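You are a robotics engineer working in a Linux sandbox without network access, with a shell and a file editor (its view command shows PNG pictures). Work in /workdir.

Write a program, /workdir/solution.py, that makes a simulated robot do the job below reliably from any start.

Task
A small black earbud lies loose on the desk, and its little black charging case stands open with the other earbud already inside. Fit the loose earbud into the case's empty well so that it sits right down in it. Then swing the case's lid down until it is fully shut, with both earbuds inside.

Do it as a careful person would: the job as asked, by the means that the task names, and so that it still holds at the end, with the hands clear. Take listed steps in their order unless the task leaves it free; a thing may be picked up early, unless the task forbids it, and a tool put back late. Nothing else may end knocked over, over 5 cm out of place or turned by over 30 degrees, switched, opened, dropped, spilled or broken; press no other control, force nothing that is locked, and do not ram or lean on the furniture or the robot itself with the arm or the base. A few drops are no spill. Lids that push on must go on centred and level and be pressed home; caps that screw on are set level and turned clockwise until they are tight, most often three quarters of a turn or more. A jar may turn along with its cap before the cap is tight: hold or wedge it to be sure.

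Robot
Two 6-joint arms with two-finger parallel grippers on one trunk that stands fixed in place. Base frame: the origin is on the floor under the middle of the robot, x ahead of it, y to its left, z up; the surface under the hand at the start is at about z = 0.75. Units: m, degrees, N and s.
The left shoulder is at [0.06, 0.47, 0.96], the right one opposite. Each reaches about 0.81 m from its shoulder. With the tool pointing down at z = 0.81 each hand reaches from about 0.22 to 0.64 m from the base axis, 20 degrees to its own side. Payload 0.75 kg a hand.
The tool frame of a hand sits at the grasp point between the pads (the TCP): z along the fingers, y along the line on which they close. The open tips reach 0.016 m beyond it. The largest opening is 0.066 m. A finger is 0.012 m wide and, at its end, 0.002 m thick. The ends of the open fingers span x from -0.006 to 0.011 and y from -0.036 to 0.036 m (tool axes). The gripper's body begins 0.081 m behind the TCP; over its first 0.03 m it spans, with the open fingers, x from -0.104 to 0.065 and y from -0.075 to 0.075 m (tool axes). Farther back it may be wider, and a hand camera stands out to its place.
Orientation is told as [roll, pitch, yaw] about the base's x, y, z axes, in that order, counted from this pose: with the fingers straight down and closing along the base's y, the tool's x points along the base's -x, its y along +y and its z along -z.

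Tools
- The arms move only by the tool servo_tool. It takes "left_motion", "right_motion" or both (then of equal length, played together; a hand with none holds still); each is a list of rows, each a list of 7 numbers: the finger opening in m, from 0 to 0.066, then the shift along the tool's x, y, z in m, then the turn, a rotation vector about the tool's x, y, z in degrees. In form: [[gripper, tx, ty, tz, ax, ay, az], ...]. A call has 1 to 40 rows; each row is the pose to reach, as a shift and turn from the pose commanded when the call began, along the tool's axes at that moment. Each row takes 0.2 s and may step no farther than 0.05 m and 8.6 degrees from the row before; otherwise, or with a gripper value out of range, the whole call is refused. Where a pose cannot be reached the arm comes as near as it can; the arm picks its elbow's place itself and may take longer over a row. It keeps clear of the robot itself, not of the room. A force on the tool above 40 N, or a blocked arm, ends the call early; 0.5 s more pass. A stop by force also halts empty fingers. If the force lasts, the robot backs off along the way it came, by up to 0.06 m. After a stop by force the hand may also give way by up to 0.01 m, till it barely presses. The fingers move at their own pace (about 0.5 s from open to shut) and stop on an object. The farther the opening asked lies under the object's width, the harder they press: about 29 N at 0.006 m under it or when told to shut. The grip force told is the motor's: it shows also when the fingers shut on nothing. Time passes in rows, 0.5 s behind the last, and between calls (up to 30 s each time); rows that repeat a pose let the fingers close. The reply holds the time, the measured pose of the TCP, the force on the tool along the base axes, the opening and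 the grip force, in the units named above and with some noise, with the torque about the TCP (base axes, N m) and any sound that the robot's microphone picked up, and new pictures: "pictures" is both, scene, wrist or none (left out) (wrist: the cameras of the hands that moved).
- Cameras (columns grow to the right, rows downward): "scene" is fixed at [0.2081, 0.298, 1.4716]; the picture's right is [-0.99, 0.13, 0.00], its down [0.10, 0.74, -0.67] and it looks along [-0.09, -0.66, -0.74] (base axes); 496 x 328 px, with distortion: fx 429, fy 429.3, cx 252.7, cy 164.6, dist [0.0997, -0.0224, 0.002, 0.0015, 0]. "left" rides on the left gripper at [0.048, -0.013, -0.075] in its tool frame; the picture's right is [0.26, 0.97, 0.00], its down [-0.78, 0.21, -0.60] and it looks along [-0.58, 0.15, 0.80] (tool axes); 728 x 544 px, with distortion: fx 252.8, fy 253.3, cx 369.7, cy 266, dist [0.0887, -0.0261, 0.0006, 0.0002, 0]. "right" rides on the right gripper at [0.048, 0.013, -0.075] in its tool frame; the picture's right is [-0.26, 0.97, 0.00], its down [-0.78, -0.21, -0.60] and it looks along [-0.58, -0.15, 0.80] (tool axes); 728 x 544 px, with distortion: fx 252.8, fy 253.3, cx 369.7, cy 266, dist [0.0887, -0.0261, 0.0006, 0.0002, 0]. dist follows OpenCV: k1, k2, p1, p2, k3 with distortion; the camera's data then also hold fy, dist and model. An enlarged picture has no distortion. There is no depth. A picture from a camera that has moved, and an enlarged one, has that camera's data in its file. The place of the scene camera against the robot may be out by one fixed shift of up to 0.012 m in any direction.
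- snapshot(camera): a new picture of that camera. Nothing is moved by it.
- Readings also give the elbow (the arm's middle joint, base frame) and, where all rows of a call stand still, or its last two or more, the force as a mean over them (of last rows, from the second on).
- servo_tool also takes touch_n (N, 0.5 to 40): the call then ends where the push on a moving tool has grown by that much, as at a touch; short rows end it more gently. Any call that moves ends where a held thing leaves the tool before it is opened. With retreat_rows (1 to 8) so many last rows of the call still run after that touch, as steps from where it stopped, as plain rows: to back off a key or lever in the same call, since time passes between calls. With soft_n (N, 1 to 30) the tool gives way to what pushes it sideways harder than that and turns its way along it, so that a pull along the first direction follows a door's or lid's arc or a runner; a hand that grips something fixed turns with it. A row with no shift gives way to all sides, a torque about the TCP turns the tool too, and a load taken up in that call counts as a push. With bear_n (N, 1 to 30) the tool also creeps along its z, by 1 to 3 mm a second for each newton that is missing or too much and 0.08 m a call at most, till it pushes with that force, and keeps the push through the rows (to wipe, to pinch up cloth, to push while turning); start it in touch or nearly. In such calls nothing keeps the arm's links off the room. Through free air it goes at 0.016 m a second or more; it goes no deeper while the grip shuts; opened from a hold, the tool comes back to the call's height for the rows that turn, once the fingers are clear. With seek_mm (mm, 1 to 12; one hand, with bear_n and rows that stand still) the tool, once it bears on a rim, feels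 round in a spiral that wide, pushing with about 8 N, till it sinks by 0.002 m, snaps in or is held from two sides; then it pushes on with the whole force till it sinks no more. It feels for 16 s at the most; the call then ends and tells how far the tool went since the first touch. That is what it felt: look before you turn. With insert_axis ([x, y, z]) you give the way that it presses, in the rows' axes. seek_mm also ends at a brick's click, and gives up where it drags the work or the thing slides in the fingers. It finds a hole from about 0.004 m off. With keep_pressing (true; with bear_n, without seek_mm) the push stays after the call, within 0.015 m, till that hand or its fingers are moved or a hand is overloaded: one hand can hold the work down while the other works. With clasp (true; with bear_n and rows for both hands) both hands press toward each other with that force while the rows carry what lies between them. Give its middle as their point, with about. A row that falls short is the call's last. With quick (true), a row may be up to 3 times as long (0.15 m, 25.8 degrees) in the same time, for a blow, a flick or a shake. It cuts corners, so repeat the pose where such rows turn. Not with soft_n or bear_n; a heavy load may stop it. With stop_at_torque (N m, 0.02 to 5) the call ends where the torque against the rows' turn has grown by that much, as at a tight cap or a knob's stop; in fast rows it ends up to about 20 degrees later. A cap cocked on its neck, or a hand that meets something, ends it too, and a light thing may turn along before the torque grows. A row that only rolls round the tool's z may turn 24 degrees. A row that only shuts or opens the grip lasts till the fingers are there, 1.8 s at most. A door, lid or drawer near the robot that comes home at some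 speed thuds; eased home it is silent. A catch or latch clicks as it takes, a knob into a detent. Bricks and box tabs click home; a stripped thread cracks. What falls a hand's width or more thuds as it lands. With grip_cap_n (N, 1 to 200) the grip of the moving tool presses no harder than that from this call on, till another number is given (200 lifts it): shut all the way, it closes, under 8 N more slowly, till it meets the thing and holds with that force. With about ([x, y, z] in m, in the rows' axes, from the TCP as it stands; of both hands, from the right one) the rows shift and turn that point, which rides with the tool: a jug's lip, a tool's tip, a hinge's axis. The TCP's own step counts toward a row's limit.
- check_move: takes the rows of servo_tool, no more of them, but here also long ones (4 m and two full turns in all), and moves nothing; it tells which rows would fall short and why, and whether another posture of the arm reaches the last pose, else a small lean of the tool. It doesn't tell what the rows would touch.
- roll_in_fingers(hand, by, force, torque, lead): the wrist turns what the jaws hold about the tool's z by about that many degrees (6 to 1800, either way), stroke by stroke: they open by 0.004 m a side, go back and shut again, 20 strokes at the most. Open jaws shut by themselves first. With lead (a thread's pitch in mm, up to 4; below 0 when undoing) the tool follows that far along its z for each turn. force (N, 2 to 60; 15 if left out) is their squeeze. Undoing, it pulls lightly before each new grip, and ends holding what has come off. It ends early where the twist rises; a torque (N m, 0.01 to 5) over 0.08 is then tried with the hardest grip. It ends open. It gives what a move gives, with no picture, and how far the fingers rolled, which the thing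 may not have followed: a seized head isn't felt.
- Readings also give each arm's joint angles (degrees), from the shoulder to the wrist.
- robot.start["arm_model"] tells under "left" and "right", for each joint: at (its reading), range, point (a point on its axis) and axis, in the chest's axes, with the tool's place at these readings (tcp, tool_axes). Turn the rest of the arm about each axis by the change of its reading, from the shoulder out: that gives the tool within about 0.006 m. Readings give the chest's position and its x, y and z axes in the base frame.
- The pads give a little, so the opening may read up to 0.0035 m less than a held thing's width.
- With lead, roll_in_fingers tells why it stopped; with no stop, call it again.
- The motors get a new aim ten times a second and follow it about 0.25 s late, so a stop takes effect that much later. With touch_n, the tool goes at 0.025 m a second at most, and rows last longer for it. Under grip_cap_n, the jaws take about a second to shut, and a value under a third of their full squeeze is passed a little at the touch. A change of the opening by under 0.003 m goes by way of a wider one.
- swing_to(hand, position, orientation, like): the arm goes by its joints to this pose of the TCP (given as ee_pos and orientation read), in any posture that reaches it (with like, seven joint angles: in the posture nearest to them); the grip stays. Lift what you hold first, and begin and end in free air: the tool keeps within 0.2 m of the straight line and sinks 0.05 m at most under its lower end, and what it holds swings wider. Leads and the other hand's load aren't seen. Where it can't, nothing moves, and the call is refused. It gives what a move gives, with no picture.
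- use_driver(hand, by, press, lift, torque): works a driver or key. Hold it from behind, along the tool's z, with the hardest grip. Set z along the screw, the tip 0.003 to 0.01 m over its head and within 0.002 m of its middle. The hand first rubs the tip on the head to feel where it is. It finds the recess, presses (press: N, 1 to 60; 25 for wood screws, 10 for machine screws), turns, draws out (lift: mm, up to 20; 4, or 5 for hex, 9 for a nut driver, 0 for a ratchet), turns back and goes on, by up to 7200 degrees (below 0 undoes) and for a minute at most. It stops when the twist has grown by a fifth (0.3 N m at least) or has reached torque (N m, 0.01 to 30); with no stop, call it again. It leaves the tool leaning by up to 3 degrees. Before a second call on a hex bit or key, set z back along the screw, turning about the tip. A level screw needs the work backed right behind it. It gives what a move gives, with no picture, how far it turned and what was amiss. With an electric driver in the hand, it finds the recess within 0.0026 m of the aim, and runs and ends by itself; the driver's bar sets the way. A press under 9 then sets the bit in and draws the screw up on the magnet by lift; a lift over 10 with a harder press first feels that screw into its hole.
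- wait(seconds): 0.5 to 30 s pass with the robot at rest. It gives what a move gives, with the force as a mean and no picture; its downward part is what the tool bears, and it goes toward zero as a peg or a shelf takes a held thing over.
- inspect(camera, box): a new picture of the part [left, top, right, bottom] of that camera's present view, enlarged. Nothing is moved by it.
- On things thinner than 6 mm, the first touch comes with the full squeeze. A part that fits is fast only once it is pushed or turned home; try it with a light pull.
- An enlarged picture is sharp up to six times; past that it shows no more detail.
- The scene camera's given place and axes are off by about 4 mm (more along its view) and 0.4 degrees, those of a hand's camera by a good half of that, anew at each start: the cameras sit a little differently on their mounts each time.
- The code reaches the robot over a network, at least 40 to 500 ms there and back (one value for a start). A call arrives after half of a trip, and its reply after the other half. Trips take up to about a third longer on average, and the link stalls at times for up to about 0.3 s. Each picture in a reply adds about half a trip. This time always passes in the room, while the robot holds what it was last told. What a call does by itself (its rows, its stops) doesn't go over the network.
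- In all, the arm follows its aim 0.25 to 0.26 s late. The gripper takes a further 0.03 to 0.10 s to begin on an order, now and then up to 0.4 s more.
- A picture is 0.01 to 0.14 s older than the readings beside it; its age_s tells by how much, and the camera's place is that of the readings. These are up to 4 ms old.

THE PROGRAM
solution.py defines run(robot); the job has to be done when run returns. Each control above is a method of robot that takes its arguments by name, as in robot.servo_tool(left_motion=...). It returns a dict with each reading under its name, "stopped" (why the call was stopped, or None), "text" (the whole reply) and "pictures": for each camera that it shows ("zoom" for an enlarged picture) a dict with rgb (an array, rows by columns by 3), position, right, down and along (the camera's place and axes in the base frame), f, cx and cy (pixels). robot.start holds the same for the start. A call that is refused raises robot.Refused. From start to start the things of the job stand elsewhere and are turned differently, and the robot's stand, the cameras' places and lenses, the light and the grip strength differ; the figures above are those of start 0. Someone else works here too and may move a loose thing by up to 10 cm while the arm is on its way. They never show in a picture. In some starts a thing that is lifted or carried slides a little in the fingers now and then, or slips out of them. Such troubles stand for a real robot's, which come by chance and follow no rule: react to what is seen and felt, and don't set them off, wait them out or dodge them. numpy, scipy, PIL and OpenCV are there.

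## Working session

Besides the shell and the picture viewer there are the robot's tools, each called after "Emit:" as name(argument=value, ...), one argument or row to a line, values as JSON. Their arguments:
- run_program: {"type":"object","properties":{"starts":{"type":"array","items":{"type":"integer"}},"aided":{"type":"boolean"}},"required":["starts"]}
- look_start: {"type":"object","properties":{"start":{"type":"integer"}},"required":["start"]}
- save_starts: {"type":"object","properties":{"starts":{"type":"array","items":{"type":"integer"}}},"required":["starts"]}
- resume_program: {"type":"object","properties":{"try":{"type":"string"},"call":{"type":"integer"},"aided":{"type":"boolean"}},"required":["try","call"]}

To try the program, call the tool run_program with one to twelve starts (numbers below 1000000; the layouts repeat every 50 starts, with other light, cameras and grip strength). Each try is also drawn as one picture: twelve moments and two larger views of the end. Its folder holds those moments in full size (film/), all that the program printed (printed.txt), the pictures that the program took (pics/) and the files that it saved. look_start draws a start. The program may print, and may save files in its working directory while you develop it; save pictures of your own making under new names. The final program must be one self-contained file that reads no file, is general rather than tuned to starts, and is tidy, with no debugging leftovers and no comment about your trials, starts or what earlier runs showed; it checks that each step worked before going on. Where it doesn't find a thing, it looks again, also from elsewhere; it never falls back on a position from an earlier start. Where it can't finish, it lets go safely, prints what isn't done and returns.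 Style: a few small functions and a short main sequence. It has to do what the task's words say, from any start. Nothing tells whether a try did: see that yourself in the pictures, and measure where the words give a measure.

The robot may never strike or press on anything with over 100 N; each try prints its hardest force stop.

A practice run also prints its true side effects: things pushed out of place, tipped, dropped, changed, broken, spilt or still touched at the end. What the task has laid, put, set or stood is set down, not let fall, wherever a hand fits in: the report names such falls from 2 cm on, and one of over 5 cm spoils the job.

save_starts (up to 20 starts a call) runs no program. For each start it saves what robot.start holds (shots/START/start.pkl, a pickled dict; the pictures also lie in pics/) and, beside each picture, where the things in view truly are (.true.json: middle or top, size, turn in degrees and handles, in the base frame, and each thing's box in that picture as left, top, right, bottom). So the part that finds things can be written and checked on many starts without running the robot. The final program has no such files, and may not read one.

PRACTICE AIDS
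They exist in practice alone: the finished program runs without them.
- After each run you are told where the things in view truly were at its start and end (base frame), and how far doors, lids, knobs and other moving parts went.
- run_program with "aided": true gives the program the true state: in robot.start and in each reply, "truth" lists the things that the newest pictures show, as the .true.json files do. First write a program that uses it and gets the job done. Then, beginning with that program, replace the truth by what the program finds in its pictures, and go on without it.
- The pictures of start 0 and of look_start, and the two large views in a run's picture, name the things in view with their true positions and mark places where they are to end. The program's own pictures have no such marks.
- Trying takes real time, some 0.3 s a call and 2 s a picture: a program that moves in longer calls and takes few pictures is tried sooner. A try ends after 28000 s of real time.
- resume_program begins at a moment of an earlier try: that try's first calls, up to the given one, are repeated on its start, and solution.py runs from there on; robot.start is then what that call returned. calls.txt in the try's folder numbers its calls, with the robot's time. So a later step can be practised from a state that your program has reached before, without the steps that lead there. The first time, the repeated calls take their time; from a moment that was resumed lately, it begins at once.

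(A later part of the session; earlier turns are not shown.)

```bash
cd /workdir && cat src/c_hand.py src/d_steps.py
```

```text
# ---------------------------------------------------------------- hands

class Arm:
    """The joints of an arm, from the robot's model of it."""

    def __init__(self, start, side):
        model, used = start["arm_model"][side], [0, 1, 3, 4, 5, 6]
        chest = np.multiply(start["chest position"], 1000)
        self.at, self.axes = np.array(model["at"])[used], np.array(model["axis"])[used]
        self.points = np.array(model["point"])[used] * 1000 + chest
        self.tool = shift(*np.multiply(model["tcp"], 1000) + chest) @ turn(*rotvec(np.transpose(model["tool_axes"])))
        self.friction = np.array([0.14, 0.42, 0.4, 0.12, 0.18, 0.12])   # as the angles by which the joints trail

    def forward(self, joints):
        """The tool's place, and how it shifts and turns with each joint."""
        link, points, axes = np.eye(4), [], []
        for point, axis, by in zip(self.points, self.axes, joints - self.at):
            points.append(carry(link, point))
            axes.append(link[:3, :3] @ axis)
            link = link @ shift(*point) @ turn(*axis * by) @ shift(*-point)
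        tool = link @ self.tool
        return tool, np.c_[np.radians(np.cross(axes, tool[:3, 3] - points)), axes].T

    def solve(self, tool, joints):
        for _ in range(30):
            now, slopes = self.forward(joints)
            step = np.linalg.solve(slopes, np.r_[tool[:3, 3] - now[:3, 3], rotvec(tool @ inv(now))])
            joints = joints + step / max(1, np.abs(step).max() / 20)
            if np.abs(step).max() < 0.05:
                return (joints + 180) % 360 - 180
        raise Failed("a place is out of the arm's reach")

    def lag(self, joints, heading=0.0):
        """How far the joints trail their aims: by their sag and, heading up (1) or down (-1), by their friction."""
        load = np.eye(6)[1] * norm((self.forward(joints)[0][:3, 3] - self.points[1])[:2]) / 1000
        return -2.05 * load + heading * (self.friction + 1.45 * load)


class Hand:
    """An arm with its gripper and camera. Its place lies between the fingertips and has the tool's axes."""

    def __init__(self, robot, side):
        self.robot, self.side, self.arm = robot, side, Arm(robot.start, side)
        self.joints, self.clicks = self.arm.at, 0
        self.note(robot.start)
        self.lens = robot.start["pictures"][side]
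        self.mount = inv(self.tool) @ camera_of(self.lens)
        self.tips = shift(2.4, 0, 16)   # in the tool's frame, until the camera has measured them
        self.skew = np.eye(4)           # turns the tool as read into the tool as it is
        self.aim = self.joints + self.arm.lag(self.joints)
        self.asked, self.tips_known, self.squared, self.held = 66.0, False, False, None

    def note(self, reply):
        roll, pitch, heading = reply[self.side + "_orientation"]
        self.tool = (shift(*np.multiply(reply[self.side + "_ee_pos"], 1000))
                     @ turn(z=heading) @ turn(y=pitch) @ turn(x=roll) @ DOWN)
        self.joints = self.arm.solve(self.tool, self.joints)
        self.opening = 1000 * reply[self.side + "_opening"]
        self.clicks += "click" in str(reply.get("heard"))

    @property
    def place(self):
        return turned(self.tool, self.skew) @ self.tips

    @property
    def camera(self):
        return turned(self.tool, self.skew) @ self.mount

    @property
    def holds(self):
        return self.held is not None and self.opening > self.asked + 2

    def joints_at(self, place, near):
        return self.arm.solve(turned(place @ inv(self.tips), inv(self.skew)), near)

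    def path(self, goal):
        """Joint angles along the straight line to the goal, turning the way that the wrist's range allows."""
        start, way = self.place, [self.joints]
        change = self.joints_at(goal, self.joints) - self.joints
        spin = change[0] * self.arm.axes[0, 2] + change[5] * self.arm.axes[5, 2]
        count = int(max(distance(start, goal) / 25, abs(spin) / 7, angle(start, goal) / 7)) + 1
        for share in np.linspace(0, 1, count + 1)[1:]:
            place = between(start, turned(goal, turn(z=-spin)), share)
            way.append(self.joints_at(turned(place, turn(z=share * spin)), way[-1]))
        return way

    def rows(self, aims):
        """The rows that lead from the first of these tool places through the others."""
        rows, spin = [], np.zeros(3)
        for step in inv(aims[0]) @ aims[1:]:
            short = rotvec(step)
            spin = min(short, short * (1 - 360 / (norm(short) + 1e-12)), key=lambda way: norm(way - spin))
            rows.append(np.r_[self.asked / 1000, step[:3, 3] / 1000, spin].tolist())
        return {self.side + "_motion": rows}

    def reaches(self, goal):
        """Whether the joints get there, well inside their ranges."""
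        try:
            joints = self.joints_at(goal, self.joints)
        except Failed:
            return False
        return joints[2] > 38 and abs(joints[5]) < 160

    def keeps_clear(self, goal):
        """Whether the hand keeps clear of the robot itself on its way down to the goal, with some room to spare."""
        try:
            way = self.path(shift(-6, 0, 60) @ goal)[:0:-6][::-1] + self.path(shift(-6, 0, -3) @ goal)[-1:]
        except Failed:
            return False
        aims = [self.arm.forward(joints)[0] for joints in [self.aim] + way]
        return "every row is in reach" in self.robot.check_move(**self.rows(aims))

    def drive(self, aims):
        """Leads the joints' aim through these angles."""
        places = [self.arm.forward(joints)[0] for joints in [self.aim] + aims]
        steps, self.aim = places[:1], aims[-1]
        for a, b in zip(places, places[1:]):
            count = int(max(distance(a, b) / 45, angle(a, b) / 8.4)) + 1
            steps += [between(a, b, (k + 1) / count) for k in range(count)]
        for k in range(0, len(steps) - 1, 20):
            reply = self.robot.servo_tool(**self.rows(steps[k:k + 21]))
            self.note(reply)
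            if reply["stopped"]:
                self.aim = self.joints + self.arm.lag(self.joints)
                raise Failed(f"a move was stopped: {reply['stopped']}")

    def move(self, goal, touching=False):
        """Goes straight to the goal with each joint led by its lag, and ends with the joints at ease."""
        way, aims = self.path(goal), []
        for a, b in zip(way, way[1:]):
            heading = np.clip((b - a) / 0.08, -1, 1)
            lead = self.arm.lag(b, heading)
            aims += [b + lead] if aims else [a + lead, b + lead]
        rest = self.arm.lag(b)
        self.drive(aims[:-1] + [b + left * (a - b) + lead for left in (0.4, 0.1, 0.01, 0)]
                   + [b + rest + left * (lead - rest) for left in (0.3, 0.05, 0)])
        if not touching:
            self.aim = self.joints + rest + np.clip((b - self.joints) / 2, -0.25, 0.25)
            self.arm.friction = np.maximum(self.arm.friction + 0.2 * heading * np.clip(b - self.joints, -0.4, 0.4), 0)

    def set_opening(self, opening):
        if opening != self.asked:
            self.asked = opening
            self.drive([self.aim] * 2)

    def view(self, box):
        """An enlarged picture of this part of the camera's view."""
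        picture = self.robot.inspect(camera=self.side, box=[int(side) for side in box])["pictures"]["zoom"]
        self.tool = camera_of(picture) @ inv(self.mount)
        self.joints = self.arm.solve(self.tool, self.joints)
        return View(picture, self.camera, solids(self.place, fingers(self.opening)))

    def view_of(self, shape, place, margin):
        """An enlarged picture of a shape, with a margin round it."""
        whole = View(self.lens, self.camera)
        pixels = whole.project(np.vstack(solids(place, shape)))
        half = np.ptp(pixels, axis=0) / 2 + margin * whole.pixels_per_mm(place[:3, 3]) + 4
        half = np.array([4, 3]) * np.clip(max(half / [4, 3]), 15.2, 80)
        middle = np.clip((pixels.min(0) + pixels.max(0)) / 2, half, whole.size - half)
        return self.view([*middle - half, *middle + half])

    def look(self, shape, guess, radius, hidden=()):
        """The place of a shape that should lie within radius of the guess."""
        for wider in (1, 2):
            view = self.view_of(shape, guess, wider * radius)
            view.hidden += hidden
            share, place = locate(view, shape, guess, wider * radius)
            if share > 0.6:
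                return place
        raise Failed("a thing is not to be seen where it should be")

    def measure_tips(self):
        """Finds the open fingertips in the camera's picture; tells whether it did."""
        view, shape = self.view([245, 150, 495, 338]), fingers(self.opening)
        view.hidden = []
        share, place = locate(view, shape, self.place, 6, [0], (9, 9, 9, 0.01, 0.01, 0.01))
        if share > 0.6:
            self.tips = self.tips @ inv(self.place) @ place
        return share > 0.6

    def correct(self, by, place):
        """Turns the readings, and with them the place of a thing seen from here that stands on the desk."""
        self.skew = by @ self.skew
        return upright(shift(*self.tool[:3, 3]) @ by @ shift(*-self.tool[:3, 3]) @ place)

    def level(self, place):
        """Corrects the readings by the seeming tilt of a thing that stands on the desk; gives its place."""
        return self.correct(turn(*0.7 * np.degrees(np.cross(place[:3, 2], [0, 0, 1]))), place)

    def square(self, shape, place):
        """Corrects the readings' heading by how a thing seems to shift as the hand goes by; gives its place."""
        start = self.tool
        self.move(shift(y=np.copysign(60, place[1, 3] - start[1, 3])) @ self.place)
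        again = self.look(shape, place, 20)
        went = complex(*(self.tool - start)[:2, 3])
        seemed = went - complex(*(again - place)[:2, 3])
        return self.correct(turn(z=np.angle(went / seemed, deg=True)), again)


# ---------------------------------------------------------------- finding

PARKS = {"left": shift(300, 250, DESK_Z + 220) @ DOWN, "right": shift(300, -330, DESK_Z + 220) @ DOWN}


def lookout(x, y, roll=0):
    return shift(x, y, DESK_Z + 150) @ turn(x=roll) @ turn(y=15) @ DOWN


def find(hand, from_afar, shape, lookouts):
    """Looks for a thing on the desk from one place after another."""
    for spot in lookouts:
        hand.move(lookout(*spot))
        hand.set_opening(66)
        hand.tips_known = hand.tips_known or hand.measure_tips()
        view = hand.view([182, 30, 546, 303])
        share, place = best_of(locate(view, from_afar, guess, 3) for _, guess in search(view, from_afar[:len(TUB)]))
        if share > 0.55:
            share, place = locate(hand.view_of(shape, place, 5), shape, place, 3)
        if share > 0.7 and hand.tips_known:
            place = hand.level(place)
            if not hand.squared:
                place, hand.squared = hand.square(shape, place), True
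            return place
    raise Failed(f"the {'open case' if shape is CASE else 'earbud'} is not to be found")


def find_case(hand):
    return find(hand, CASE, CASE, [(270, -190), (270, -80), (270, -290), (240, -140), (320, -140)])


def find_earbud(hand, case):
    """The places of the case and the loose earbud; if they are close, as seen together."""
    bud = find(hand, FAR_BUD, BUD, [(270, -30), (270, -170), (270, 40, 20), (320, -90), (240, -100), (300, -250)])
    if distance(bud, case) < 100:
        hand.move(lookout(*(bud + case)[:2, 3] / 2))
        case = hand.level(hand.look(CASE, case, 15))
        bud = upright(hand.look(BUD, bud, 15))
    return case, bud


def over(case, x, y, z):
    return case @ shift(x, y, z) @ turn(z=90) @ turn(y=LEAN) @ DOWN


def look_into(hand, case):
    """The case's place, and that of the earbud in the well's axes, or None if it is not there."""
    hand.move(over(case, -15, 20, 60))
    case = hand.level(hand.look(CASE, case, 12))
    share, bud = locate(hand.view_of(BUD, case @ WELL, 8), BUD, case @ WELL, 6)
    log('in well', '%.2f' % share, P(inv(case @ WELL) @ bud))
    return case, inv(case @ WELL) @ bud if share > 0.65 else None


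# ---------------------------------------------------------------- gripping

def grip_of(twist, lean):
    """A place of the fingertips in the earbud's axes."""
    return shift(z=GRIP_HEIGHT) @ turn(z=twist) @ turn(y=lean) @ DOWN


WELL_GRIP = grip_of(90, LEAN)   # the one grip for which the case has room


def width(grip):
    return np.ptp(carry(inv(grip), BUD_BODY)[:, 1])


def room(hand, grip, bud, case):
    """The gap between the case and the fingers on their way down, or the camera's line of sight."""
    swept = [np.vstack([points, points + [0, 0, 60]]) for points in solids(bud @ grip, fingers(width(grip) + 2 * GAP))]
    sight = np.vstack([carry(bud, BUD_MARK), (bud @ grip @ inv(hand.tips) @ hand.mount)[:3, 3]])
    return clearance(swept + [sight], solids(case, CASE))


def can_grip(hand, grip, bud):
    return hand.reaches(bud @ grip) and hand.reaches(shift(z=60) @ bud @ grip)


def merit(hand, twist, lean, bud, case):
    """Rates a grip by its room, by how plain it is and by how easily the arm holds it."""
    place = bud @ grip_of(twist, lean)
    elbow, wrist_x = hand.joints_at(place, hand.joints)[2], carry(place, [0, 0, -100])[0]
    return (min(room(hand, grip_of(twist, lean), bud, case), 8) + min(elbow, 60) / 10 + min(wrist_x, 245) / 8
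            - abs(lean - LEAN) / 10 - (twist % 90 > 0) - 2 * (twist % 45 > 0))


def other_grip(hand, bud, case):
    """The grip with which the hand gets at the earbud best, or None."""
    hand.set_opening(OPEN)
    choices = [(twist, lean) for twist in range(0, 360, 15) for lean in (0, 12, -12, 24, -24)
               if can_grip(hand, grip_of(twist, lean), bud)]
    for twist, lean in sorted(choices, key=lambda choice: -merit(hand, *choice, bud, case)):
        grip = grip_of(twist, lean)
        if room(hand, grip, bud, case) > 0 and hand.keeps_clear(bud @ grip):
            return grip


def approach(hand, bud, grip, height, within, radius):
    """Brings the fingertips to this height over their grip by sight; gives the earbud's place."""
    for tries in range(8):
        hand.move(shift(z=height) @ bud @ grip)
        bud = hand.level(hand.look(BUD, bud, radius))
        if distance(hand.place, shift(z=height) @ bud @ grip) < within + 0.15 * tries:
            return bud
    raise Failed("the hand does not come to rest over the earbud")


def pick(hand, bud, grip):
    """Grips the earbud and lifts it a little."""
    hand.set_opening(width(grip) + 2 * GAP)
    for height, within, radius in ((60, 15, 18), (15, 1.8, 6), (0, 1.4, 4)):
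        bud = approach(hand, bud, grip, height, within, radius)
    hand.set_opening(width(grip) - 6)
    hand.held, hand.origin = inv(hand.place) @ bud, bud
    hand.move(shift(z=12) @ hand.place)
    look_in_hand(hand)


def look_in_hand(hand):
    """Measures how the earbud sits in the fingers."""
    if not hand.holds:
        raise Failed("the fingers hold nothing")
    place = hand.look(BUD, hand.place @ hand.held, 4)
    hand.held = inv(hand.place) @ place
    log('held', P(hand.held))


def carry_to(hand, case, goal):
    """Carries the earbud low and round the lid, to a place on the side of the empty well."""
    x, y, z = (inv(case) @ hand.place @ hand.held)[:3, 3]
    stops = [] if x < -60 else [(x, y), (x, -20), (-60, -20)] if x > 0 and 0 < y < 55 else [(x, y), (-60, y)]
    for stop in stops:
        hand.move(moved_to(hand.place @ hand.held, carry(case, [*stop, 26])) @ inv(hand.held))
    hand.move(moved_to(hand.place @ hand.held, goal[:3, 3]) @ inv(hand.held))
    hand.move(goal @ inv(hand.held))
    look_in_hand(hand)


def stand(hand, spot):
    """Stands the held earbud on the desk and lets go."""
    hand.move(shift(z=10) @ spot @ inv(hand.held))
    hand.move(shift(z=-2.5) @ spot @ inv(hand.held), touching=True)
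    let_go(hand, 2 * GAP, 60)


def set_down(hand, right, case):
    """Stands the earbud on a free spot of the desk, so that the right hand can take it for the well."""
    spots = [shift(case[0, 3] + 20, case[1, 3] + aside, hand.origin[2, 3]) @ turn(z=yaw(case) + twist)
             for twist in (0, 40, -40, 80, -80, 130, -130, 180) for aside in (100, 140, 180, 220)]
    for spot in spots:
        if can_grip(right, WELL_GRIP, spot) and hand.reaches(spot @ inv(hand.held)) and hand.keeps_clear(spot @ inv(hand.held)):
            carry_to(hand, case, shift(z=16) @ spot)
            return stand(hand, spot)
    raise Failed("there is no spot to set the earbud down")


def let_go(hand, wider, rise):
    hand.set_opening(hand.opening + wider)
    hand.held = None
    hand.move(shift(z=rise) @ hand.place)


# ---------------------------------------------------------------- the job

def look_at_case(hand, case, radius):
    return hand.level(hand.look(CASE, case, radius, solids(hand.place @ hand.held, BUD)))


def lower_into_well(hand, case):
    """Lowers the held earbud into the well by sight and lets go; gives the case's place."""
    carry_to(hand, case, case @ shift(-62, 14, 26))
    case = look_at_case(hand, case, 12)
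    hand.move(case @ shift(-50, 0, 26) @ inv(hand.held))
    height = 22
    for tries in range(16):
        lowest = WELL_DEPTH - inv(hand.held)[2, 3]   # the fingertips stay above the well
        hand.move(case @ WELL @ shift(z=max(height, lowest)) @ inv(hand.held), touching=height == 0)
        case = look_at_case(hand, case, 5)
        look_in_hand(hand)
        off = inv(case @ WELL) @ hand.place @ hand.held
        log('off', height, P(off))
        if height == 0 and off[2, 3] < 4.5:
            let_go(hand, 3.5, 30)
            return case
        centred = norm(off[:2, 3]) < (2 if height == 22 else 1) + 0.06 * tries
        height = {22: 12, 12: 0, 0: 12}[height] if centred or height == 0 else height
    raise Failed("the earbud does not go into the well")


def move_earbud(right, left, case):
    """Takes the loose earbud to its well or, if the right hand cannot grip it for that, to a better spot."""
    case, bud = find_earbud(right, case)
    right.set_opening(OPEN)
    if can_grip(right, WELL_GRIP, bud) and room(right, WELL_GRIP, bud, case) > 4 and right.keeps_clear(bud @ WELL_GRIP):
        pick(right, bud, WELL_GRIP)
        return lower_into_well(right, case)
    hand, grip = right, other_grip(right, bud, case)
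    if grip is None:
        right.move(PARKS["right"])
        bud = find(left, FAR_BUD, BUD, [(270, bud[1, 3] + 30), (300, bud[1, 3] + 60), (250, bud[1, 3])])
        hand, grip = left, other_grip(left, bud, case)
    if grip is None:
        raise Failed("no hand gets at the earbud")
    log('other grip', hand.side, H(bud @ grip), 'room', room(hand, grip, bud, case))
    pick(hand, bud, grip)
    set_down(hand, right, case)
    withdraw(hand)
    return case


def withdraw(hand):
    """Puts back what the hand holds and lifts it clear."""
    hand.drive([hand.aim] * 2)
    if hand.holds:
        hand.move(moved_to(hand.place @ hand.held, (shift(z=26) @ hand.origin)[:3, 3]) @ inv(hand.held))
        stand(hand, shift(*hand.origin[:3, 3]) @ turn(z=yaw(hand.place @ hand.held)))
    hand.held = None
    if hand.place[2, 3] < DESK_Z + 60:
        hand.move(shift(z=60) @ hand.place)
    if hand.side == "left" and distance(hand.place, PARKS["left"]) > 20:
        hand.move(PARKS["left"])


def shut_lid(hand, case):
    """Pushes the lid over from behind with the fingertips and presses it home, till its catch clicks."""
    hand.set_opening(12)
    clicks = hand.clicks
    for deeper in (0, 1.5, 3):
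        hand.move(over(case, 0, 50, 62))
        hand.move(over(case, 0, 48, 42))
        for swing in (100, 88, 72, 54, 36, 18, -4):
            _, y, z = carry(lid_at(swing), [0, -10, 29.4 - deeper])
            hand.move(over(case, 0, y + 5, z), touching=swing < 20)
        hand.move(shift(z=35) @ hand.place)
        if hand.clicks > clicks:
            hand.move(over(case, 0, 10, 70))
            log('lid', P(inv(case) @ hand.look(SHUT_CASE, case, 10)))
            return
    raise Failed("the lid's catch does not click")


def run(robot):
    right, left = Hand(robot, "right"), Hand(robot, "left")
    case, undone = None, "the earbud is not in its well and the lid is not shut"
    left.move(PARKS["left"])
    for _ in range(8):
        try:
            case, off = look_into(right, find_case(right) if case is None else case)
            if off is None:
                case = move_earbud(right, left, case)
            elif tilt(off) < 6 and abs(off[2, 3]) < 1.8:
                undone = "the lid is not shut"
                shut_lid(right, case)
                break
            else:
                raise Failed("not seated")
        except Failed as trouble:
            log('FAILED', trouble); print('FAILED', trouble)
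            case = None
            withdraw(right)
            withdraw(left)
    else:
        print("Not done:", undone)
    right.move(PARKS["right"])
```

```bash
cd /workdir && cat build.sh dev/hooks.py dev/drop.py dev/ev.sh dev/lg.sh dev/show.py
```

```text
#!/bin/bash
# usage: build.sh [extra files]   (dev build with hooks);  build.sh final
cd /workdir
if [ "$1" = final ]; then cat src/*.py > solution.py; else cat src/*.py "$@" dev/hooks.py > solution.py; fi
python3 -m py_compile solution.py && wc -l solution.py


# ================= dev hooks
import pickle as _pk, time as _time
np.set_printoptions(precision=2, suppress=True, linewidth=200)
_out = open('log.txt', 'w'); _views = []; _moves = []; _state = {}
def log(*a):
    print('%6.1f' % _state.get('t', 0), '#%d' % _state.get('n', 0), *a, file=_out); _out.flush()
def P(place): return '[%.1f %.1f %.1f | %.1f %.1f %.1f]' % (*place[:3, 3], *rotvec(place))
def H(place): return '[%.1f %.1f %.1f | yaw %.1f tilt %.1f]' % (*place[:3, 3], yaw(place @ DOWN), tilt(place @ DOWN))
class _Robot:
    def __init__(s, r): s._r = r; s.start = r.start; s.Refused = r.Refused
    def __getattr__(s, name):
        f = getattr(s._r, name)
        def g(**kw):
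            r = f(**kw); _state['n'] = _state.get('n', 0) + 1
            if 't' in r: _state['t'] = r['t']; _state['reply'] = r
            if r.get('stopped'): log('STOPPED', r['stopped'], '|', r['text'][:600].replace('\n', ' / '))
            if name == 'check_move': log('check', len(list(kw.values())[0]), 'rows', r['text'][:420].replace('\n', ' / '))
            for line in r.get('text', '').split('\n'):
                if any(w in line.lower() for w in ('sound', 'click', 'thud', 'heard', 'slip', 'slid')) and not line.startswith('truth'): log('SOUND', line[:200], '|', repr(r.get('heard')))
            if r.get('truth') and r.get('pictures'):
                T = {t['name']: t for t in r['truth']}; _state['truth'] = T
                e, c, l = T.get('left earbud'), T.get('earbud case'), T.get('earbud case lid')
                log('   truth', e and (e.get('centre'), e.get('yaw'), e.get('tilt')), c and (c.get('centre'), c.get('yaw'), c.get('tilt')), l and l.get('now'))
            return r
        return g
_move = Hand.move
def _mv(s, goal, *a, **k):
    d = distance(s.place, goal); way = s.path(goal); _move(s, goal, *a, **k)
    _moves.append(dict(side=s.side, start=way[0], a=way[-2], b=way[-1], got=s.joints.copy(), touching=bool(k.get('touching')), t=_state.get('t'), J=s.arm.forward(s.joints)[1],
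                       friction=s.arm.friction.copy()))
    log('move', s.side[0], H(goal), 'd %.1f' % d, 'err', s.place[:3, 3] - goal[:3, 3], rotvec(s.place @ inv(goal)), 'F', _state['reply'][s.side + '_wrist_force'])
Hand.move = _mv
_so = Hand.set_opening
def _s(s, o, *a, **k):
    _so(s, o, *a, **k); log('opening', o, '->', s.opening, _state['reply'][s.side + '_gripper_force'], H(s.place))
Hand.set_opening = _s
def _rec(kind, view, shape, guess, res):
    key = id(view.picture)
    ok, enc = cv2.imencode('.jpg', view.picture['rgb'][..., ::-1], [cv2.IMWRITE_JPEG_QUALITY, 97])
    _views.append(dict(kind=kind, n=_state.get('n', 0), pic={k: v for k, v in view.picture.items() if k != 'rgb'}, jpg=enc, camera=view.camera.copy(), hidden=list(view.hidden),
                       shape=[tuple(p) for p in shape], guess=guess, res=res, truth={k: v for k, v in _state.get('truth', {}).items() if 'earbud' in k}))
_locate = locate
def locate(view, shape, guess, *a, **k):
    res = _locate(view, shape, guess, *a, **k); _rec('locate', view, shape, guess, res)
    log('locate v%d' % (len(_views) - 1), len(shape), 'share %.2f' % res[0], P(res[1]), 'vs guess', P(inv(guess) @ res[1]))
    return res
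_search = search
def search(view, shape, *a, **k):
    t = _time.process_time(); res = _search(view, shape, *a, **k); _rec('search', view, shape, None, res[0])
    log('search v%d' % (len(_views) - 1), len(shape), '%.1fs' % (_time.process_time() - t), *['%.2f %s' % (s, P(p)) for s, p in res[:4]])
    return res
_run = run
def run(robot):
    try: _run(_Robot(robot))
    except Exception:
        import traceback; log(traceback.format_exc()); raise
    finally: _pk.dump(_views, open('views.pkl', 'wb')); _pk.dump(_moves, open('moves.pkl', 'wb'))

_lower = lower_into_well
_plan = []
def lower_into_well(hand, case):
    if not _plan:
        x = _state['truth']['left earbud']['centre'][0] if 'left earbud' in _state['truth'] else 0
        k = int(round(hand.origin[1, 3])) 
        _plan.extend(PLANS[PICK(hand)] + [None])
    spot = _plan[0]
    if spot is None: return _lower(hand, case)
    _plan.pop(0)
    carry_to(hand, case, case @ shift(-62, 14, 26))
    case = look_at_case(hand, case, 12)
    hand.move(case @ shift(*spot) @ inv(hand.held))
    asked = hand.asked
    hand.set_opening(hand.opening + 3.1); hand.drive([hand.aim] * 2); hand.set_opening(asked)
    hand.view([182, 100, 546, 373]); log('NOTE dropped at', spot, _state['truth'].get('left earbud'))
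    look_in_hand(hand)
PLANS = [[(-62, 14, 26), (-90, 0, 26), (-15, 0, 26)], [(-70, 14, 26), (-24, 0, 26)], [(-70, 14, 26), (-33, 0, 26)], [(-70, 14, 26), (-40, 0, 26)]]
def PICK(hand): return {-5: 0, -12: 1, -24: 2, 6: 3}[int(round(1000 * [t for t in hand.robot.start['truth'] if t['name'] == 'left earbud'][0]['centre'][1]))]
#!/bin/bash
# key events of runs
for r in "$@"; do echo "== $r"; W=170 /workdir/dev/lg.sh $r "${K:-FAILED|other grip|off|in well 0.[6-9]|in well 1|lid|SOUND|STOPPED|Error|NOTE}" | cut -c1-110; done
#!/bin/bash
# usage: lg.sh run [pattern]   compact log
f=$(ls -d /workdir/runs/$1/ | tail -1)log.txt
cut -c8-${W:-200} $f | sed 's/#[0-9]*    truth/truth/; s/ F \[.*//' | awk '/^truth/{if($0==p)next;p=$0}{print}' | grep -E "${2:-.}"
"""usage: show.py rundir cols width v0 v1 ...  -> /tmp/m.png"""
import sys,pickle,glob; sys.path.insert(0,'/workdir/dev')
exec(open('/workdir/src/a_shapes.py').read()+open('/workdir/src/b_sight.py').read())
from mont import mont
np.set_printoptions(precision=2,suppress=True,linewidth=200)
def load(run): return pickle.load(open(sorted(glob.glob(f'/workdir/runs/{run}/views.pkl'))[-1],'rb'))
def view_of(r):
    pic=dict(r['pic'],rgb=np.ascontiguousarray(cv2.imdecode(r['jpg'],1)[...,::-1])); return View(pic,r['camera'],r['hidden']),[Part(*p) for p in r['shape']]
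def draw(v,shape,place,img=None,col=(0,255,0)):
    if img is None: img=np.ascontiguousarray((255*(v.picture['rgb']/255.)**0.65).astype(np.uint8))
    pts=outline(v,shape,place,5,v.cover())[0]
    for p in v.project(carry(place,pts)): cv2.circle(img,tuple(np.round(p*8).astype(int)),9,col,-1,cv2.LINE_AA,3)
    return img
def P(place): return '[%.1f %.1f %.1f | %.1f %.1f %.1f]' % (*place[:3, 3], *rotvec(place))
if __name__=='__main__':
    V=load(sys.argv[1]); ims=[];labs=[]
    for k in sys.argv[4:]:
        img=None
        for kk,col in zip(k.split('+'),[(0,255,0),(255,0,255),(0,200,255)]):
            r=V[int(kk)]; v,shape=view_of(r); img=draw(v,shape,r['res'][1],img,col)
        ims.append(img); labs.append('v%s #%d %.2f'%(k,r['n'],r['res'][0]))
    mont(ims,'/tmp/m.png',int(sys.argv[2]),int(sys.argv[3]),1.0,labs)
```

```bash
cd /workdir && for s in 12 29 38 39; do K='NOTE|FAILED|other grip|in well|^truth|lid' dev/ev.sh 023_start$s; done; ls runs/023_start12
```

```text
== 023_start12
truth ([0.281, -0.005, 0.759], -43.0, 0) ([0.28, -0.15, 0.759], -90.0, 0) 105.0
#10 in well 0.34 [-0.5 -0.9 47.3 | 23.9 -19.4 4.3]
truth ([0.281, -0.005, 0.759], -43.0, 0) None 105.0
truth ([0.279, -0.008, 0.762], -43.0, 1) None 105.0
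truth ([0.293, -0.087, 0.786], -90.0, 0) ([0.28, -0.15, 0.759], -90.0, 0) 105.0
truth ([0.293, -0.088, 0.759], -90.0, 0) ([0.28, -0.15, 0.759], -90.0, 0) 105.0
#36 NOTE dropped at (-62, 14, 26) {'name': 'left earbud', 'centre': [0.293, -0.088, 0.759], 'size': [0.016, 0.
#36 FAILED the fingers hold nothing
#46 in well 0.28 [1.1 -0.9 38.9 | 22.2 -24.7 4.8]
#54 other grip right [296.1 -91.9 747.3 | yaw -90.2 tilt 0.0] room 9.952204821442194
truth ([0.294, -0.088, 0.77], -90.0, 0) ([0.28, -0.15, 0.759], -90.0, 0) 105.0
truth ([0.299, -0.052, 0.775], -91.0, 0) ([0.28, -0.15, 0.759], -90.0, 0) 105.0
truth ([0.299, -0.053, 0.759], -91.0, 0) ([0.28, -0.15, 0.759], -90.0, 0) 105.0
#79 in well 0.25 [1.8 -1.4 13.6 | 0.5 -23.9 5.8]
truth ([0.297, -0.052, 0.769], -91.0, 0) ([0.28, -0.15, 0.759], -90.0, 0) 105.0
truth ([0.295, -0.088, 0.783], -91.0, 1) ([0.28, -0.15, 0.759], -90.0, 0) 105.0
truth ([0.278, -0.061, 0.759], -90.0, 0) ([0.28, -0.15, 0.759], -90.0, 0) 105.0
#107 NOTE dropped at (-90, 0, 26) {'name': 'left earbud', 'centre': [0.278, -0.061, 0.759], 'size': [0.016, 0.
#107 FAILED the fingers hold nothing
#117 in well 0.32 [2.3 -3.9 38.9 | 5.6 -27.9 1.3]
truth ([0.278, -0.06, 0.772], -91.0, 1) ([0.28, -0.15, 0.759], -90.0, 0) 105.0
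truth ([0.294, -0.09, 0.783], -91.0, 0) ([0.28, -0.15, 0.759], -90.0, 0) 105.0
truth ([0.28, -0.135, 0.759], -90.0, 0) ([0.268, -0.175, 0.759], -100.0, 0) 105.0
#144 NOTE dropped at (-15, 0, 26) {'name': 'left earbud', 'centre': [0.28, -0.135, 0.759], 'size': [0.016, 0.0
#144 FAILED the fingers hold nothing
#154 in well 0.28 [0.8 -1.0 38.1 | 22.8 -24.8 4.8]
#162 other grip right [283.5 -136.8 748.2 | yaw 89.3 tilt 12.0] room 3.07961908777531
truth ([0.28, -0.134, 0.771], -91.0, 0) ([0.268, -0.175, 0.759], -100.0, 0) 105.0
truth ([0.286, -0.076, 0.774], -100.0, 0) ([0.268, -0.175, 0.759], -100.0, 0) 105.0
truth ([0.287, -0.075, 0.759], -100.0, 0) ([0.268, -0.175, 0.759], -100.0, 0) 105.0
#189 in well 0.28 [1.3 -1.0 33.4 | 19.4 -25.6 5.1]
truth ([0.287, -0.075, 0.759], -100.0, 0) None 105.0
truth ([0.287, -0.075, 0.759], -100.0, 0) ([0.268, -0.175, 0.759], -100.0, 0) 105.0
truth ([0.286, -0.076, 0.769], -101.0, 0) ([0.268, -0.175, 0.759], -100.0, 0) 105.0
truth ([0.293, -0.116, 0.786], -100.0, 0) ([0.268, -0.175, 0.759], -100.0, 0) 105.0
truth ([0.271, -0.161, 0.785], -100.0, 0) ([0.268, -0.175, 0.759], -100.0, 0) 105.0
truth ([0.27, -0.162, 0.775], -100.0, 1) ([0.268, -0.175, 0.759], -100.0, 0) 105.0
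truth ([0.27, -0.161, 0.775], -100.0, 1) ([0.268, -0.175, 0.759], -100.0, 0) 105.0
truth ([0.27, -0.161, 0.774], -100.0, 1) ([0.268, -0.175, 0.759], -100.0, 0) 105.0
truth ([0.271, -0.16, 0.775], -100.0, 1) ([0.268, -0.175, 0.759], -100.0, 0) 105.0
truth ([0.272, -0.161, 0.765], -100.0, 1) ([0.269, -0.175, 0.76], -100.0, 0) 105.0
truth ([0.272, -0.16, 0.763], -99.0, 0) ([0.269, -0.174, 0.759], -99.0, 0) 105.0
#234 in well 0.92 [0.8 0.8 0.5 | 1.2 1.7 0.2]
truth ([0.268, -0.158, 0.763], -99.0, 0) ([0.266, -0.171, 0.759], -99.0, 0) -0.0
#247 lid [-1.9 -3.2 1.9 | 1.9 0.6 0.2]
== 023_start29
truth ([0.284, 0.006, 0.759], 126.0, 0) ([0.28, -0.15, 0.759], -90.0, 0) 105.0
#14 in well 0.36 [-3.4 -1.3 47.1 | 24.8 -19.2 4.5]
#19 other grip right [297.5 10.5 748.4 | yaw 130.0 tilt 0.0] room 64.85248324011047
truth ([0.284, 0.006, 0.759], 126.0, 0) None 105.0
truth ([0.283, 0.005, 0.772], 126.0, 1) None 105.0
truth ([0.303, -0.052, 0.775], -90.0, 1) ([0.28, -0.15, 0.759], -90.0, 0) 105.0
truth ([0.305, -0.051, 0.759], -90.0, 0) ([0.28, -0.15, 0.759], -90.0, 0) 105.0
#48 in well 0.33 [-2.1 -1.0 47.0 | 24.6 -18.6 4.9]
truth ([0.339, -0.131, 0.759], -99.0, 0) ([0.28, -0.15, 0.759], -90.0, 0) 105.0
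#58 FAILED a thing is not to be seen where it should be
#67 in well 0.35 [-3.9 -3.3 36.7 | 10.7 -11.8 1.1]
#75 other grip right [336.4 -126.6 756.3 | yaw -7.7 tilt 24.0] room 11.747831767980472
truth ([0.339, -0.131, 0.77], -99.0, 0) ([0.28, -0.15, 0.759], -90.0, 0) 105.0
truth ([0.299, -0.051, 0.774], -89.0, 1) ([0.28, -0.15, 0.759], -90.0, 0) 105.0
truth ([0.299, -0.05, 0.759], -89.0, 0) ([0.28, -0.15, 0.759], -90.0, 0) 105.0
#105 in well 0.33 [-3.5 -3.7 35.7 | 9.5 -13.1 0.7]
truth ([0.3, -0.05, 0.77], -89.0, 0) ([0.28, -0.15, 0.759], -90.0, 0) 105.0
truth ([0.292, -0.089, 0.785], -90.0, 1) ([0.28, -0.15, 0.759], -90.0, 0) 105.0
truth ([0.278, -0.09, 0.759], -94.0, 0) ([0.28, -0.15, 0.759], -90.0, 0) 105.0
#130 NOTE dropped at (-70, 14, 26) {'name': 'left earbud', 'centre': [0.278, -0.09, 0.759], 'size': [0.016, 0.
#130 FAILED the fingers hold nothing
#140 in well 0.35 [-2.1 -1.2 46.3 | 24.7 -20.8 4.4]
#148 other grip right [275.9 -86.8 757.2 | yaw 87.2 tilt 0.0] room 10.249426766629881
truth ([0.278, -0.089, 0.771], -94.0, 0) ([0.28, -0.15, 0.759], -90.0, 0) 105.0
truth ([0.299, -0.051, 0.776], -89.0, 1) ([0.28, -0.15, 0.759], -90.0, 0) 105.0
truth ([0.3, -0.051, 0.759], -90.0, 0) ([0.28, -0.15, 0.759], -90.0, 0) 105.0
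#174 in well 0.33 [-3.4 -3.3 36.0 | 10.1 -12.0 0.8]
truth ([0.3, -0.049, 0.77], -90.0, 0) ([0.28, -0.15, 0.759], -90.0, 0) 105.0
truth ([0.294, -0.089, 0.784], -90.0, 1) ([0.28, -0.15, 0.759], -90.0, 0) 105.0
truth ([0.285, -0.105, 0.759], -81.0, 0) ([0.28, -0.15, 0.759], -90.0, 0) 105.0
#199 NOTE dropped at (-40, 0, 26) {'name': 'left earbud', 'centre': [0.285, -0.105, 0.759], 'size': [0.016, 0.
#199 FAILED the fingers hold nothing
#209 in well 0.31 [1.0 -5.7 35.2 | 0.0 -30.6 -0.7]
#217 other grip right [282.4 -101.5 757.2 | yaw 100.2 tilt 24.0] room 7.074099299641404
truth ([0.284, -0.105, 0.769], -81.0, 0) ([0.28, -0.15, 0.759], -90.0, 0) 105.0
truth ([0.302, -0.051, 0.776], -90.0, 1) ([0.28, -0.15, 0.759], -90.0, 0) 105.0
truth ([0.302, -0.051, 0.759], -90.0, 0) ([0.28, -0.15, 0.759], -90.0, 0) 105.0
#251 in well 0.27 [-1.8 -2.2 29.5 | 14.0 -17.4 2.0]
truth ([0.302, -0.052, 0.77], -91.0, 0) ([0.28, -0.15, 0.759], -90.0, 0) 105.0
truth ([0.295, -0.088, 0.785], -90.0, 0) ([0.28, -0.15, 0.759], -90.0, 0) 105.0
truth ([0.279, -0.137, 0.786], -89.0, 0) ([0.28, -0.15, 0.759], -90.0, 0) 105.0
truth ([0.28, -0.135, 0.785], -90.0, 0) ([0.28, -0.15, 0.759], -90.0, 0) 105.0
truth ([0.281, -0.134, 0.776], -90.0, 0) ([0.28, -0.15, 0.759], -90.0, 0) 105.0
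truth ([0.281, -0.134, 0.773], -90.0, 0) ([0.28, -0.15, 0.759], -90.0, 0) 105.0
truth ([0.28, -0.134, 0.773], -90.0, 0) ([0.28, -0.15, 0.759], -90.0, 0) 105.0
truth ([0.28, -0.135, 0.767], -90.0, 0) ([0.28, -0.15, 0.759], -90.0, 0) 105.0
== 023_start38
truth ([0.297, -0.024, 0.759], 128.0, 0) ([0.28, -0.15, 0.759], -90.0, 0) 105.0
#10 in well 0.29 [-1.6 -0.9 42.4 | 18.3 -16.9 11.7]
#15 other grip right [313.1 -50.1 778.2 | yaw 129.9 tilt 0.0] room 42.19757949023325
truth ([0.297, -0.024, 0.759], 128.0, 0) None 105.0
truth ([0.297, -0.024, 0.759], 128.0, 0) ([0.28, -0.15, 0.759], -90.0, 0) 105.0
truth ([0.296, -0.025, 0.771], 128.0, 0) ([0.28, -0.15, 0.759], -90.0, 0) 105.0
truth ([0.298, -0.053, 0.776], -90.0, 0) ([0.28, -0.15, 0.759], -90.0, 0) 105.0
truth ([0.297, -0.055, 0.759], -90.0, 0) ([0.28, -0.15, 0.759], -90.0, 0) 105.0
#54 in well 0.24 [0.9 -0.9 17.3 | 3.5 -23.3 4.4]
truth ([0.297, -0.055, 0.771], -90.0, 0) ([0.28, -0.15, 0.759], -90.0, 0) 105.0
truth ([0.295, -0.088, 0.785], -90.0, 1) ([0.28, -0.15, 0.759], -90.0, 0) 105.0
truth ([0.294, -0.081, 0.759], -90.0, 0) ([0.28, -0.15, 0.759], -90.0, 0) 105.0
#84 NOTE dropped at (-70, 14, 26) {'name': 'left earbud', 'centre': [0.294, -0.081, 0.759], 'size': [0.016, 0.
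#84 FAILED the fingers hold nothing
#94 in well 0.36 [-5.0 -3.2 41.1 | 7.4 -6.0 3.6]
#102 other grip right [293.4 -87.8 757.7 | yaw -91.1 tilt 0.0] room 17.54057805365632
truth ([0.295, -0.079, 0.77], -90.0, 0) ([0.28, -0.15, 0.759], -90.0, 0) 105.0
truth ([0.296, -0.054, 0.776], -90.0, 0) ([0.28, -0.15, 0.759], -90.0, 0) 105.0
truth ([0.298, -0.051, 0.759], -90.0, 0) ([0.28, -0.15, 0.759], -90.0, 0) 105.0
#126 in well 0.31 [-5.7 2.0 29.7 | 22.7 -0.5 6.2]
truth ([0.298, -0.051, 0.771], -90.0, 0) ([0.28, -0.15, 0.759], -90.0, 0) 105.0
truth ([0.295, -0.086, 0.786], -90.0, 1) ([0.28, -0.15, 0.759], -90.0, 0) 105.0
truth ([0.295, -0.087, 0.786], -90.0, 1) ([0.28, -0.15, 0.759], -90.0, 0) 105.0
truth ([0.278, -0.117, 0.776], -93.0, 15) ([0.28, -0.157, 0.759], -90.0, 0) 105.0
#156 NOTE dropped at (-33, 0, 26) {'name': 'left earbud', 'centre': [0.278, -0.117, 0.776], 'size': [0.016, 0.
#156 FAILED the fingers hold nothing
truth ([0.275, -0.101, 0.759], 174.0, 90) ([0.28, -0.157, 0.759], -90.0, 0) 105.0
#166 in well 0.31 [-3.9 0.6 53.7 | 27.3 -13.7 -2.0]
truth ([0.275, -0.101, 0.759], 174.0, 90) None 105.0
truth ([0.275, -0.101, 0.759], 174.0, 90) ([0.28, -0.157, 0.759], -90.0, 0) 105.0
#183 FAILED the earbud is not to be found
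#191 in well 0.24 [-1.6 0.2 27.9 | 16.0 -19.3 -3.9]
truth ([0.275, -0.101, 0.759], 174.0, 90) None 105.0
truth ([0.275, -0.101, 0.759], 174.0, 90) ([0.28, -0.157, 0.759], -90.0, 0) 105.0
#209 FAILED the earbud is not to be found
#217 in well 0.31 [-3.5 0.3 41.7 | 26.6 -12.9 2.7]
truth ([0.275, -0.101, 0.759], 174.0, 90) None 105.0
truth ([0.275, -0.101, 0.759], 174.0, 90) ([0.28, -0.157, 0.759], -90.0, 0) 105.0
#235 FAILED the earbud is not to be found
#243 in well 0.27 [-5.4 1.3 25.1 | 16.9 -1.3 5.9]
truth ([0.275, -0.101, 0.759], 174.0, 90) None 105.0
truth ([0.275, -0.101, 0.759], 174.0, 90) ([0.28, -0.157, 0.759], -90.0, 0) 105.0
#260 FAILED the earbud is not to be found
== 023_start39
truth ([0.282, -0.012, 0.759], 35.0, 0) ([0.28, -0.15, 0.759], -90.0, 0) 105.0
#10 in well 0.23 [-4.3 -6.6 39.0 | 0.2 -2.3 -13.6]
truth ([0.327, -0.041, 0.759], 38.0, 0) ([0.28, -0.15, 0.759], -90.0, 0) 105.0
#20 FAILED a thing is not to be seen where it should be
#30 in well 0.33 [-4.4 -7.1 33.3 | -5.7 -14.3 0.7]
truth ([0.327, -0.041, 0.759], 38.0, 0) None 105.0
truth ([0.329, -0.039, 0.773], 37.0, 0) None 105.0
truth ([0.293, -0.09, 0.784], -90.0, 0) ([0.28, -0.15, 0.759], -90.0, 0) 105.0
truth ([0.294, -0.08, 0.759], -90.0, 0) ([0.28, -0.15, 0.759], -90.0, 0) 105.0
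#64 NOTE dropped at (-70, 14, 26) {'name': 'left earbud', 'centre': [0.294, -0.08, 0.759], 'size': [0.016, 0.0
#64 FAILED the fingers hold nothing
#74 in well 0.34 [-4.3 -3.2 37.1 | 11.3 -12.3 1.1]
#82 other grip right [295.4 -80.9 753.7 | yaw -89.5 tilt 0.0] room 17.92120098209118
truth ([0.294, -0.08, 0.77], -90.0, 0) ([0.28, -0.15, 0.759], -90.0, 0) 105.0
truth ([0.302, -0.048, 0.775], -90.0, 0) ([0.28, -0.15, 0.759], -90.0, 0) 105.0
truth ([0.303, -0.046, 0.759], -89.0, 0) ([0.28, -0.15, 0.759], -90.0, 0) 105.0
#110 in well 0.29 [-1.5 -1.4 43.2 | 24.3 -21.1 4.6]
truth ([0.303, -0.046, 0.771], -89.0, 0) ([0.28, -0.15, 0.759], -90.0, 0) 105.0
truth ([0.294, -0.087, 0.786], -90.0, 1) ([0.28, -0.15, 0.759], -90.0, 0) 105.0
truth ([0.279, -0.139, 0.763], 95.0, 172) ([0.28, -0.15, 0.759], -90.0, 0) 105.0
#135 NOTE dropped at (-24, 0, 26) {'name': 'left earbud', 'centre': [0.279, -0.139, 0.763], 'size': [0.016, 0.
#135 FAILED the fingers hold nothing
#145 in well 0.24 [-8.0 -5.2 12.8 | -8.8 10.0 9.9]
truth ([0.279, -0.139, 0.763], 95.0, 172) None 105.0
truth ([0.279, -0.139, 0.763], 95.0, 172) ([0.28, -0.15, 0.759], -90.0, 0) 105.0
#163 FAILED the earbud is not to be found
#171 in well 0.24 [-8.3 -5.2 7.9 | -9.7 15.1 11.3]
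truth ([0.279, -0.139, 0.763], 95.0, 172) None 105.0
truth ([0.279, -0.139, 0.763], 95.0, 172) ([0.28, -0.15, 0.759], -90.0, 0) 105.0
#189 FAILED the earbud is not to be found
#197 in well 0.25 [-0.1 0.0 18.4 | 13.0 -19.3 16.8]
truth ([0.279, -0.139, 0.763], 95.0, 172) None 105.0
truth ([0.279, -0.139, 0.763], 95.0, 172) ([0.28, -0.15, 0.759], -90.0, 0) 105.0
#214 FAILED the earbud is not to be found
#222 in well 0.25 [-8.4 -5.0 7.1 | -9.7 16.7 11.4]
truth ([0.279, -0.139, 0.763], 95.0, 172) None 105.0
truth ([0.279, -0.139, 0.763], 95.0, 172) ([0.28, -0.15, 0.759], -90.0, 0) 105.0
#238 FAILED the earbud is not to be found
calls.txt
film
film.png
log.txt
moves.pkl
pics
printed.txt
solution.py
views.pkl
```

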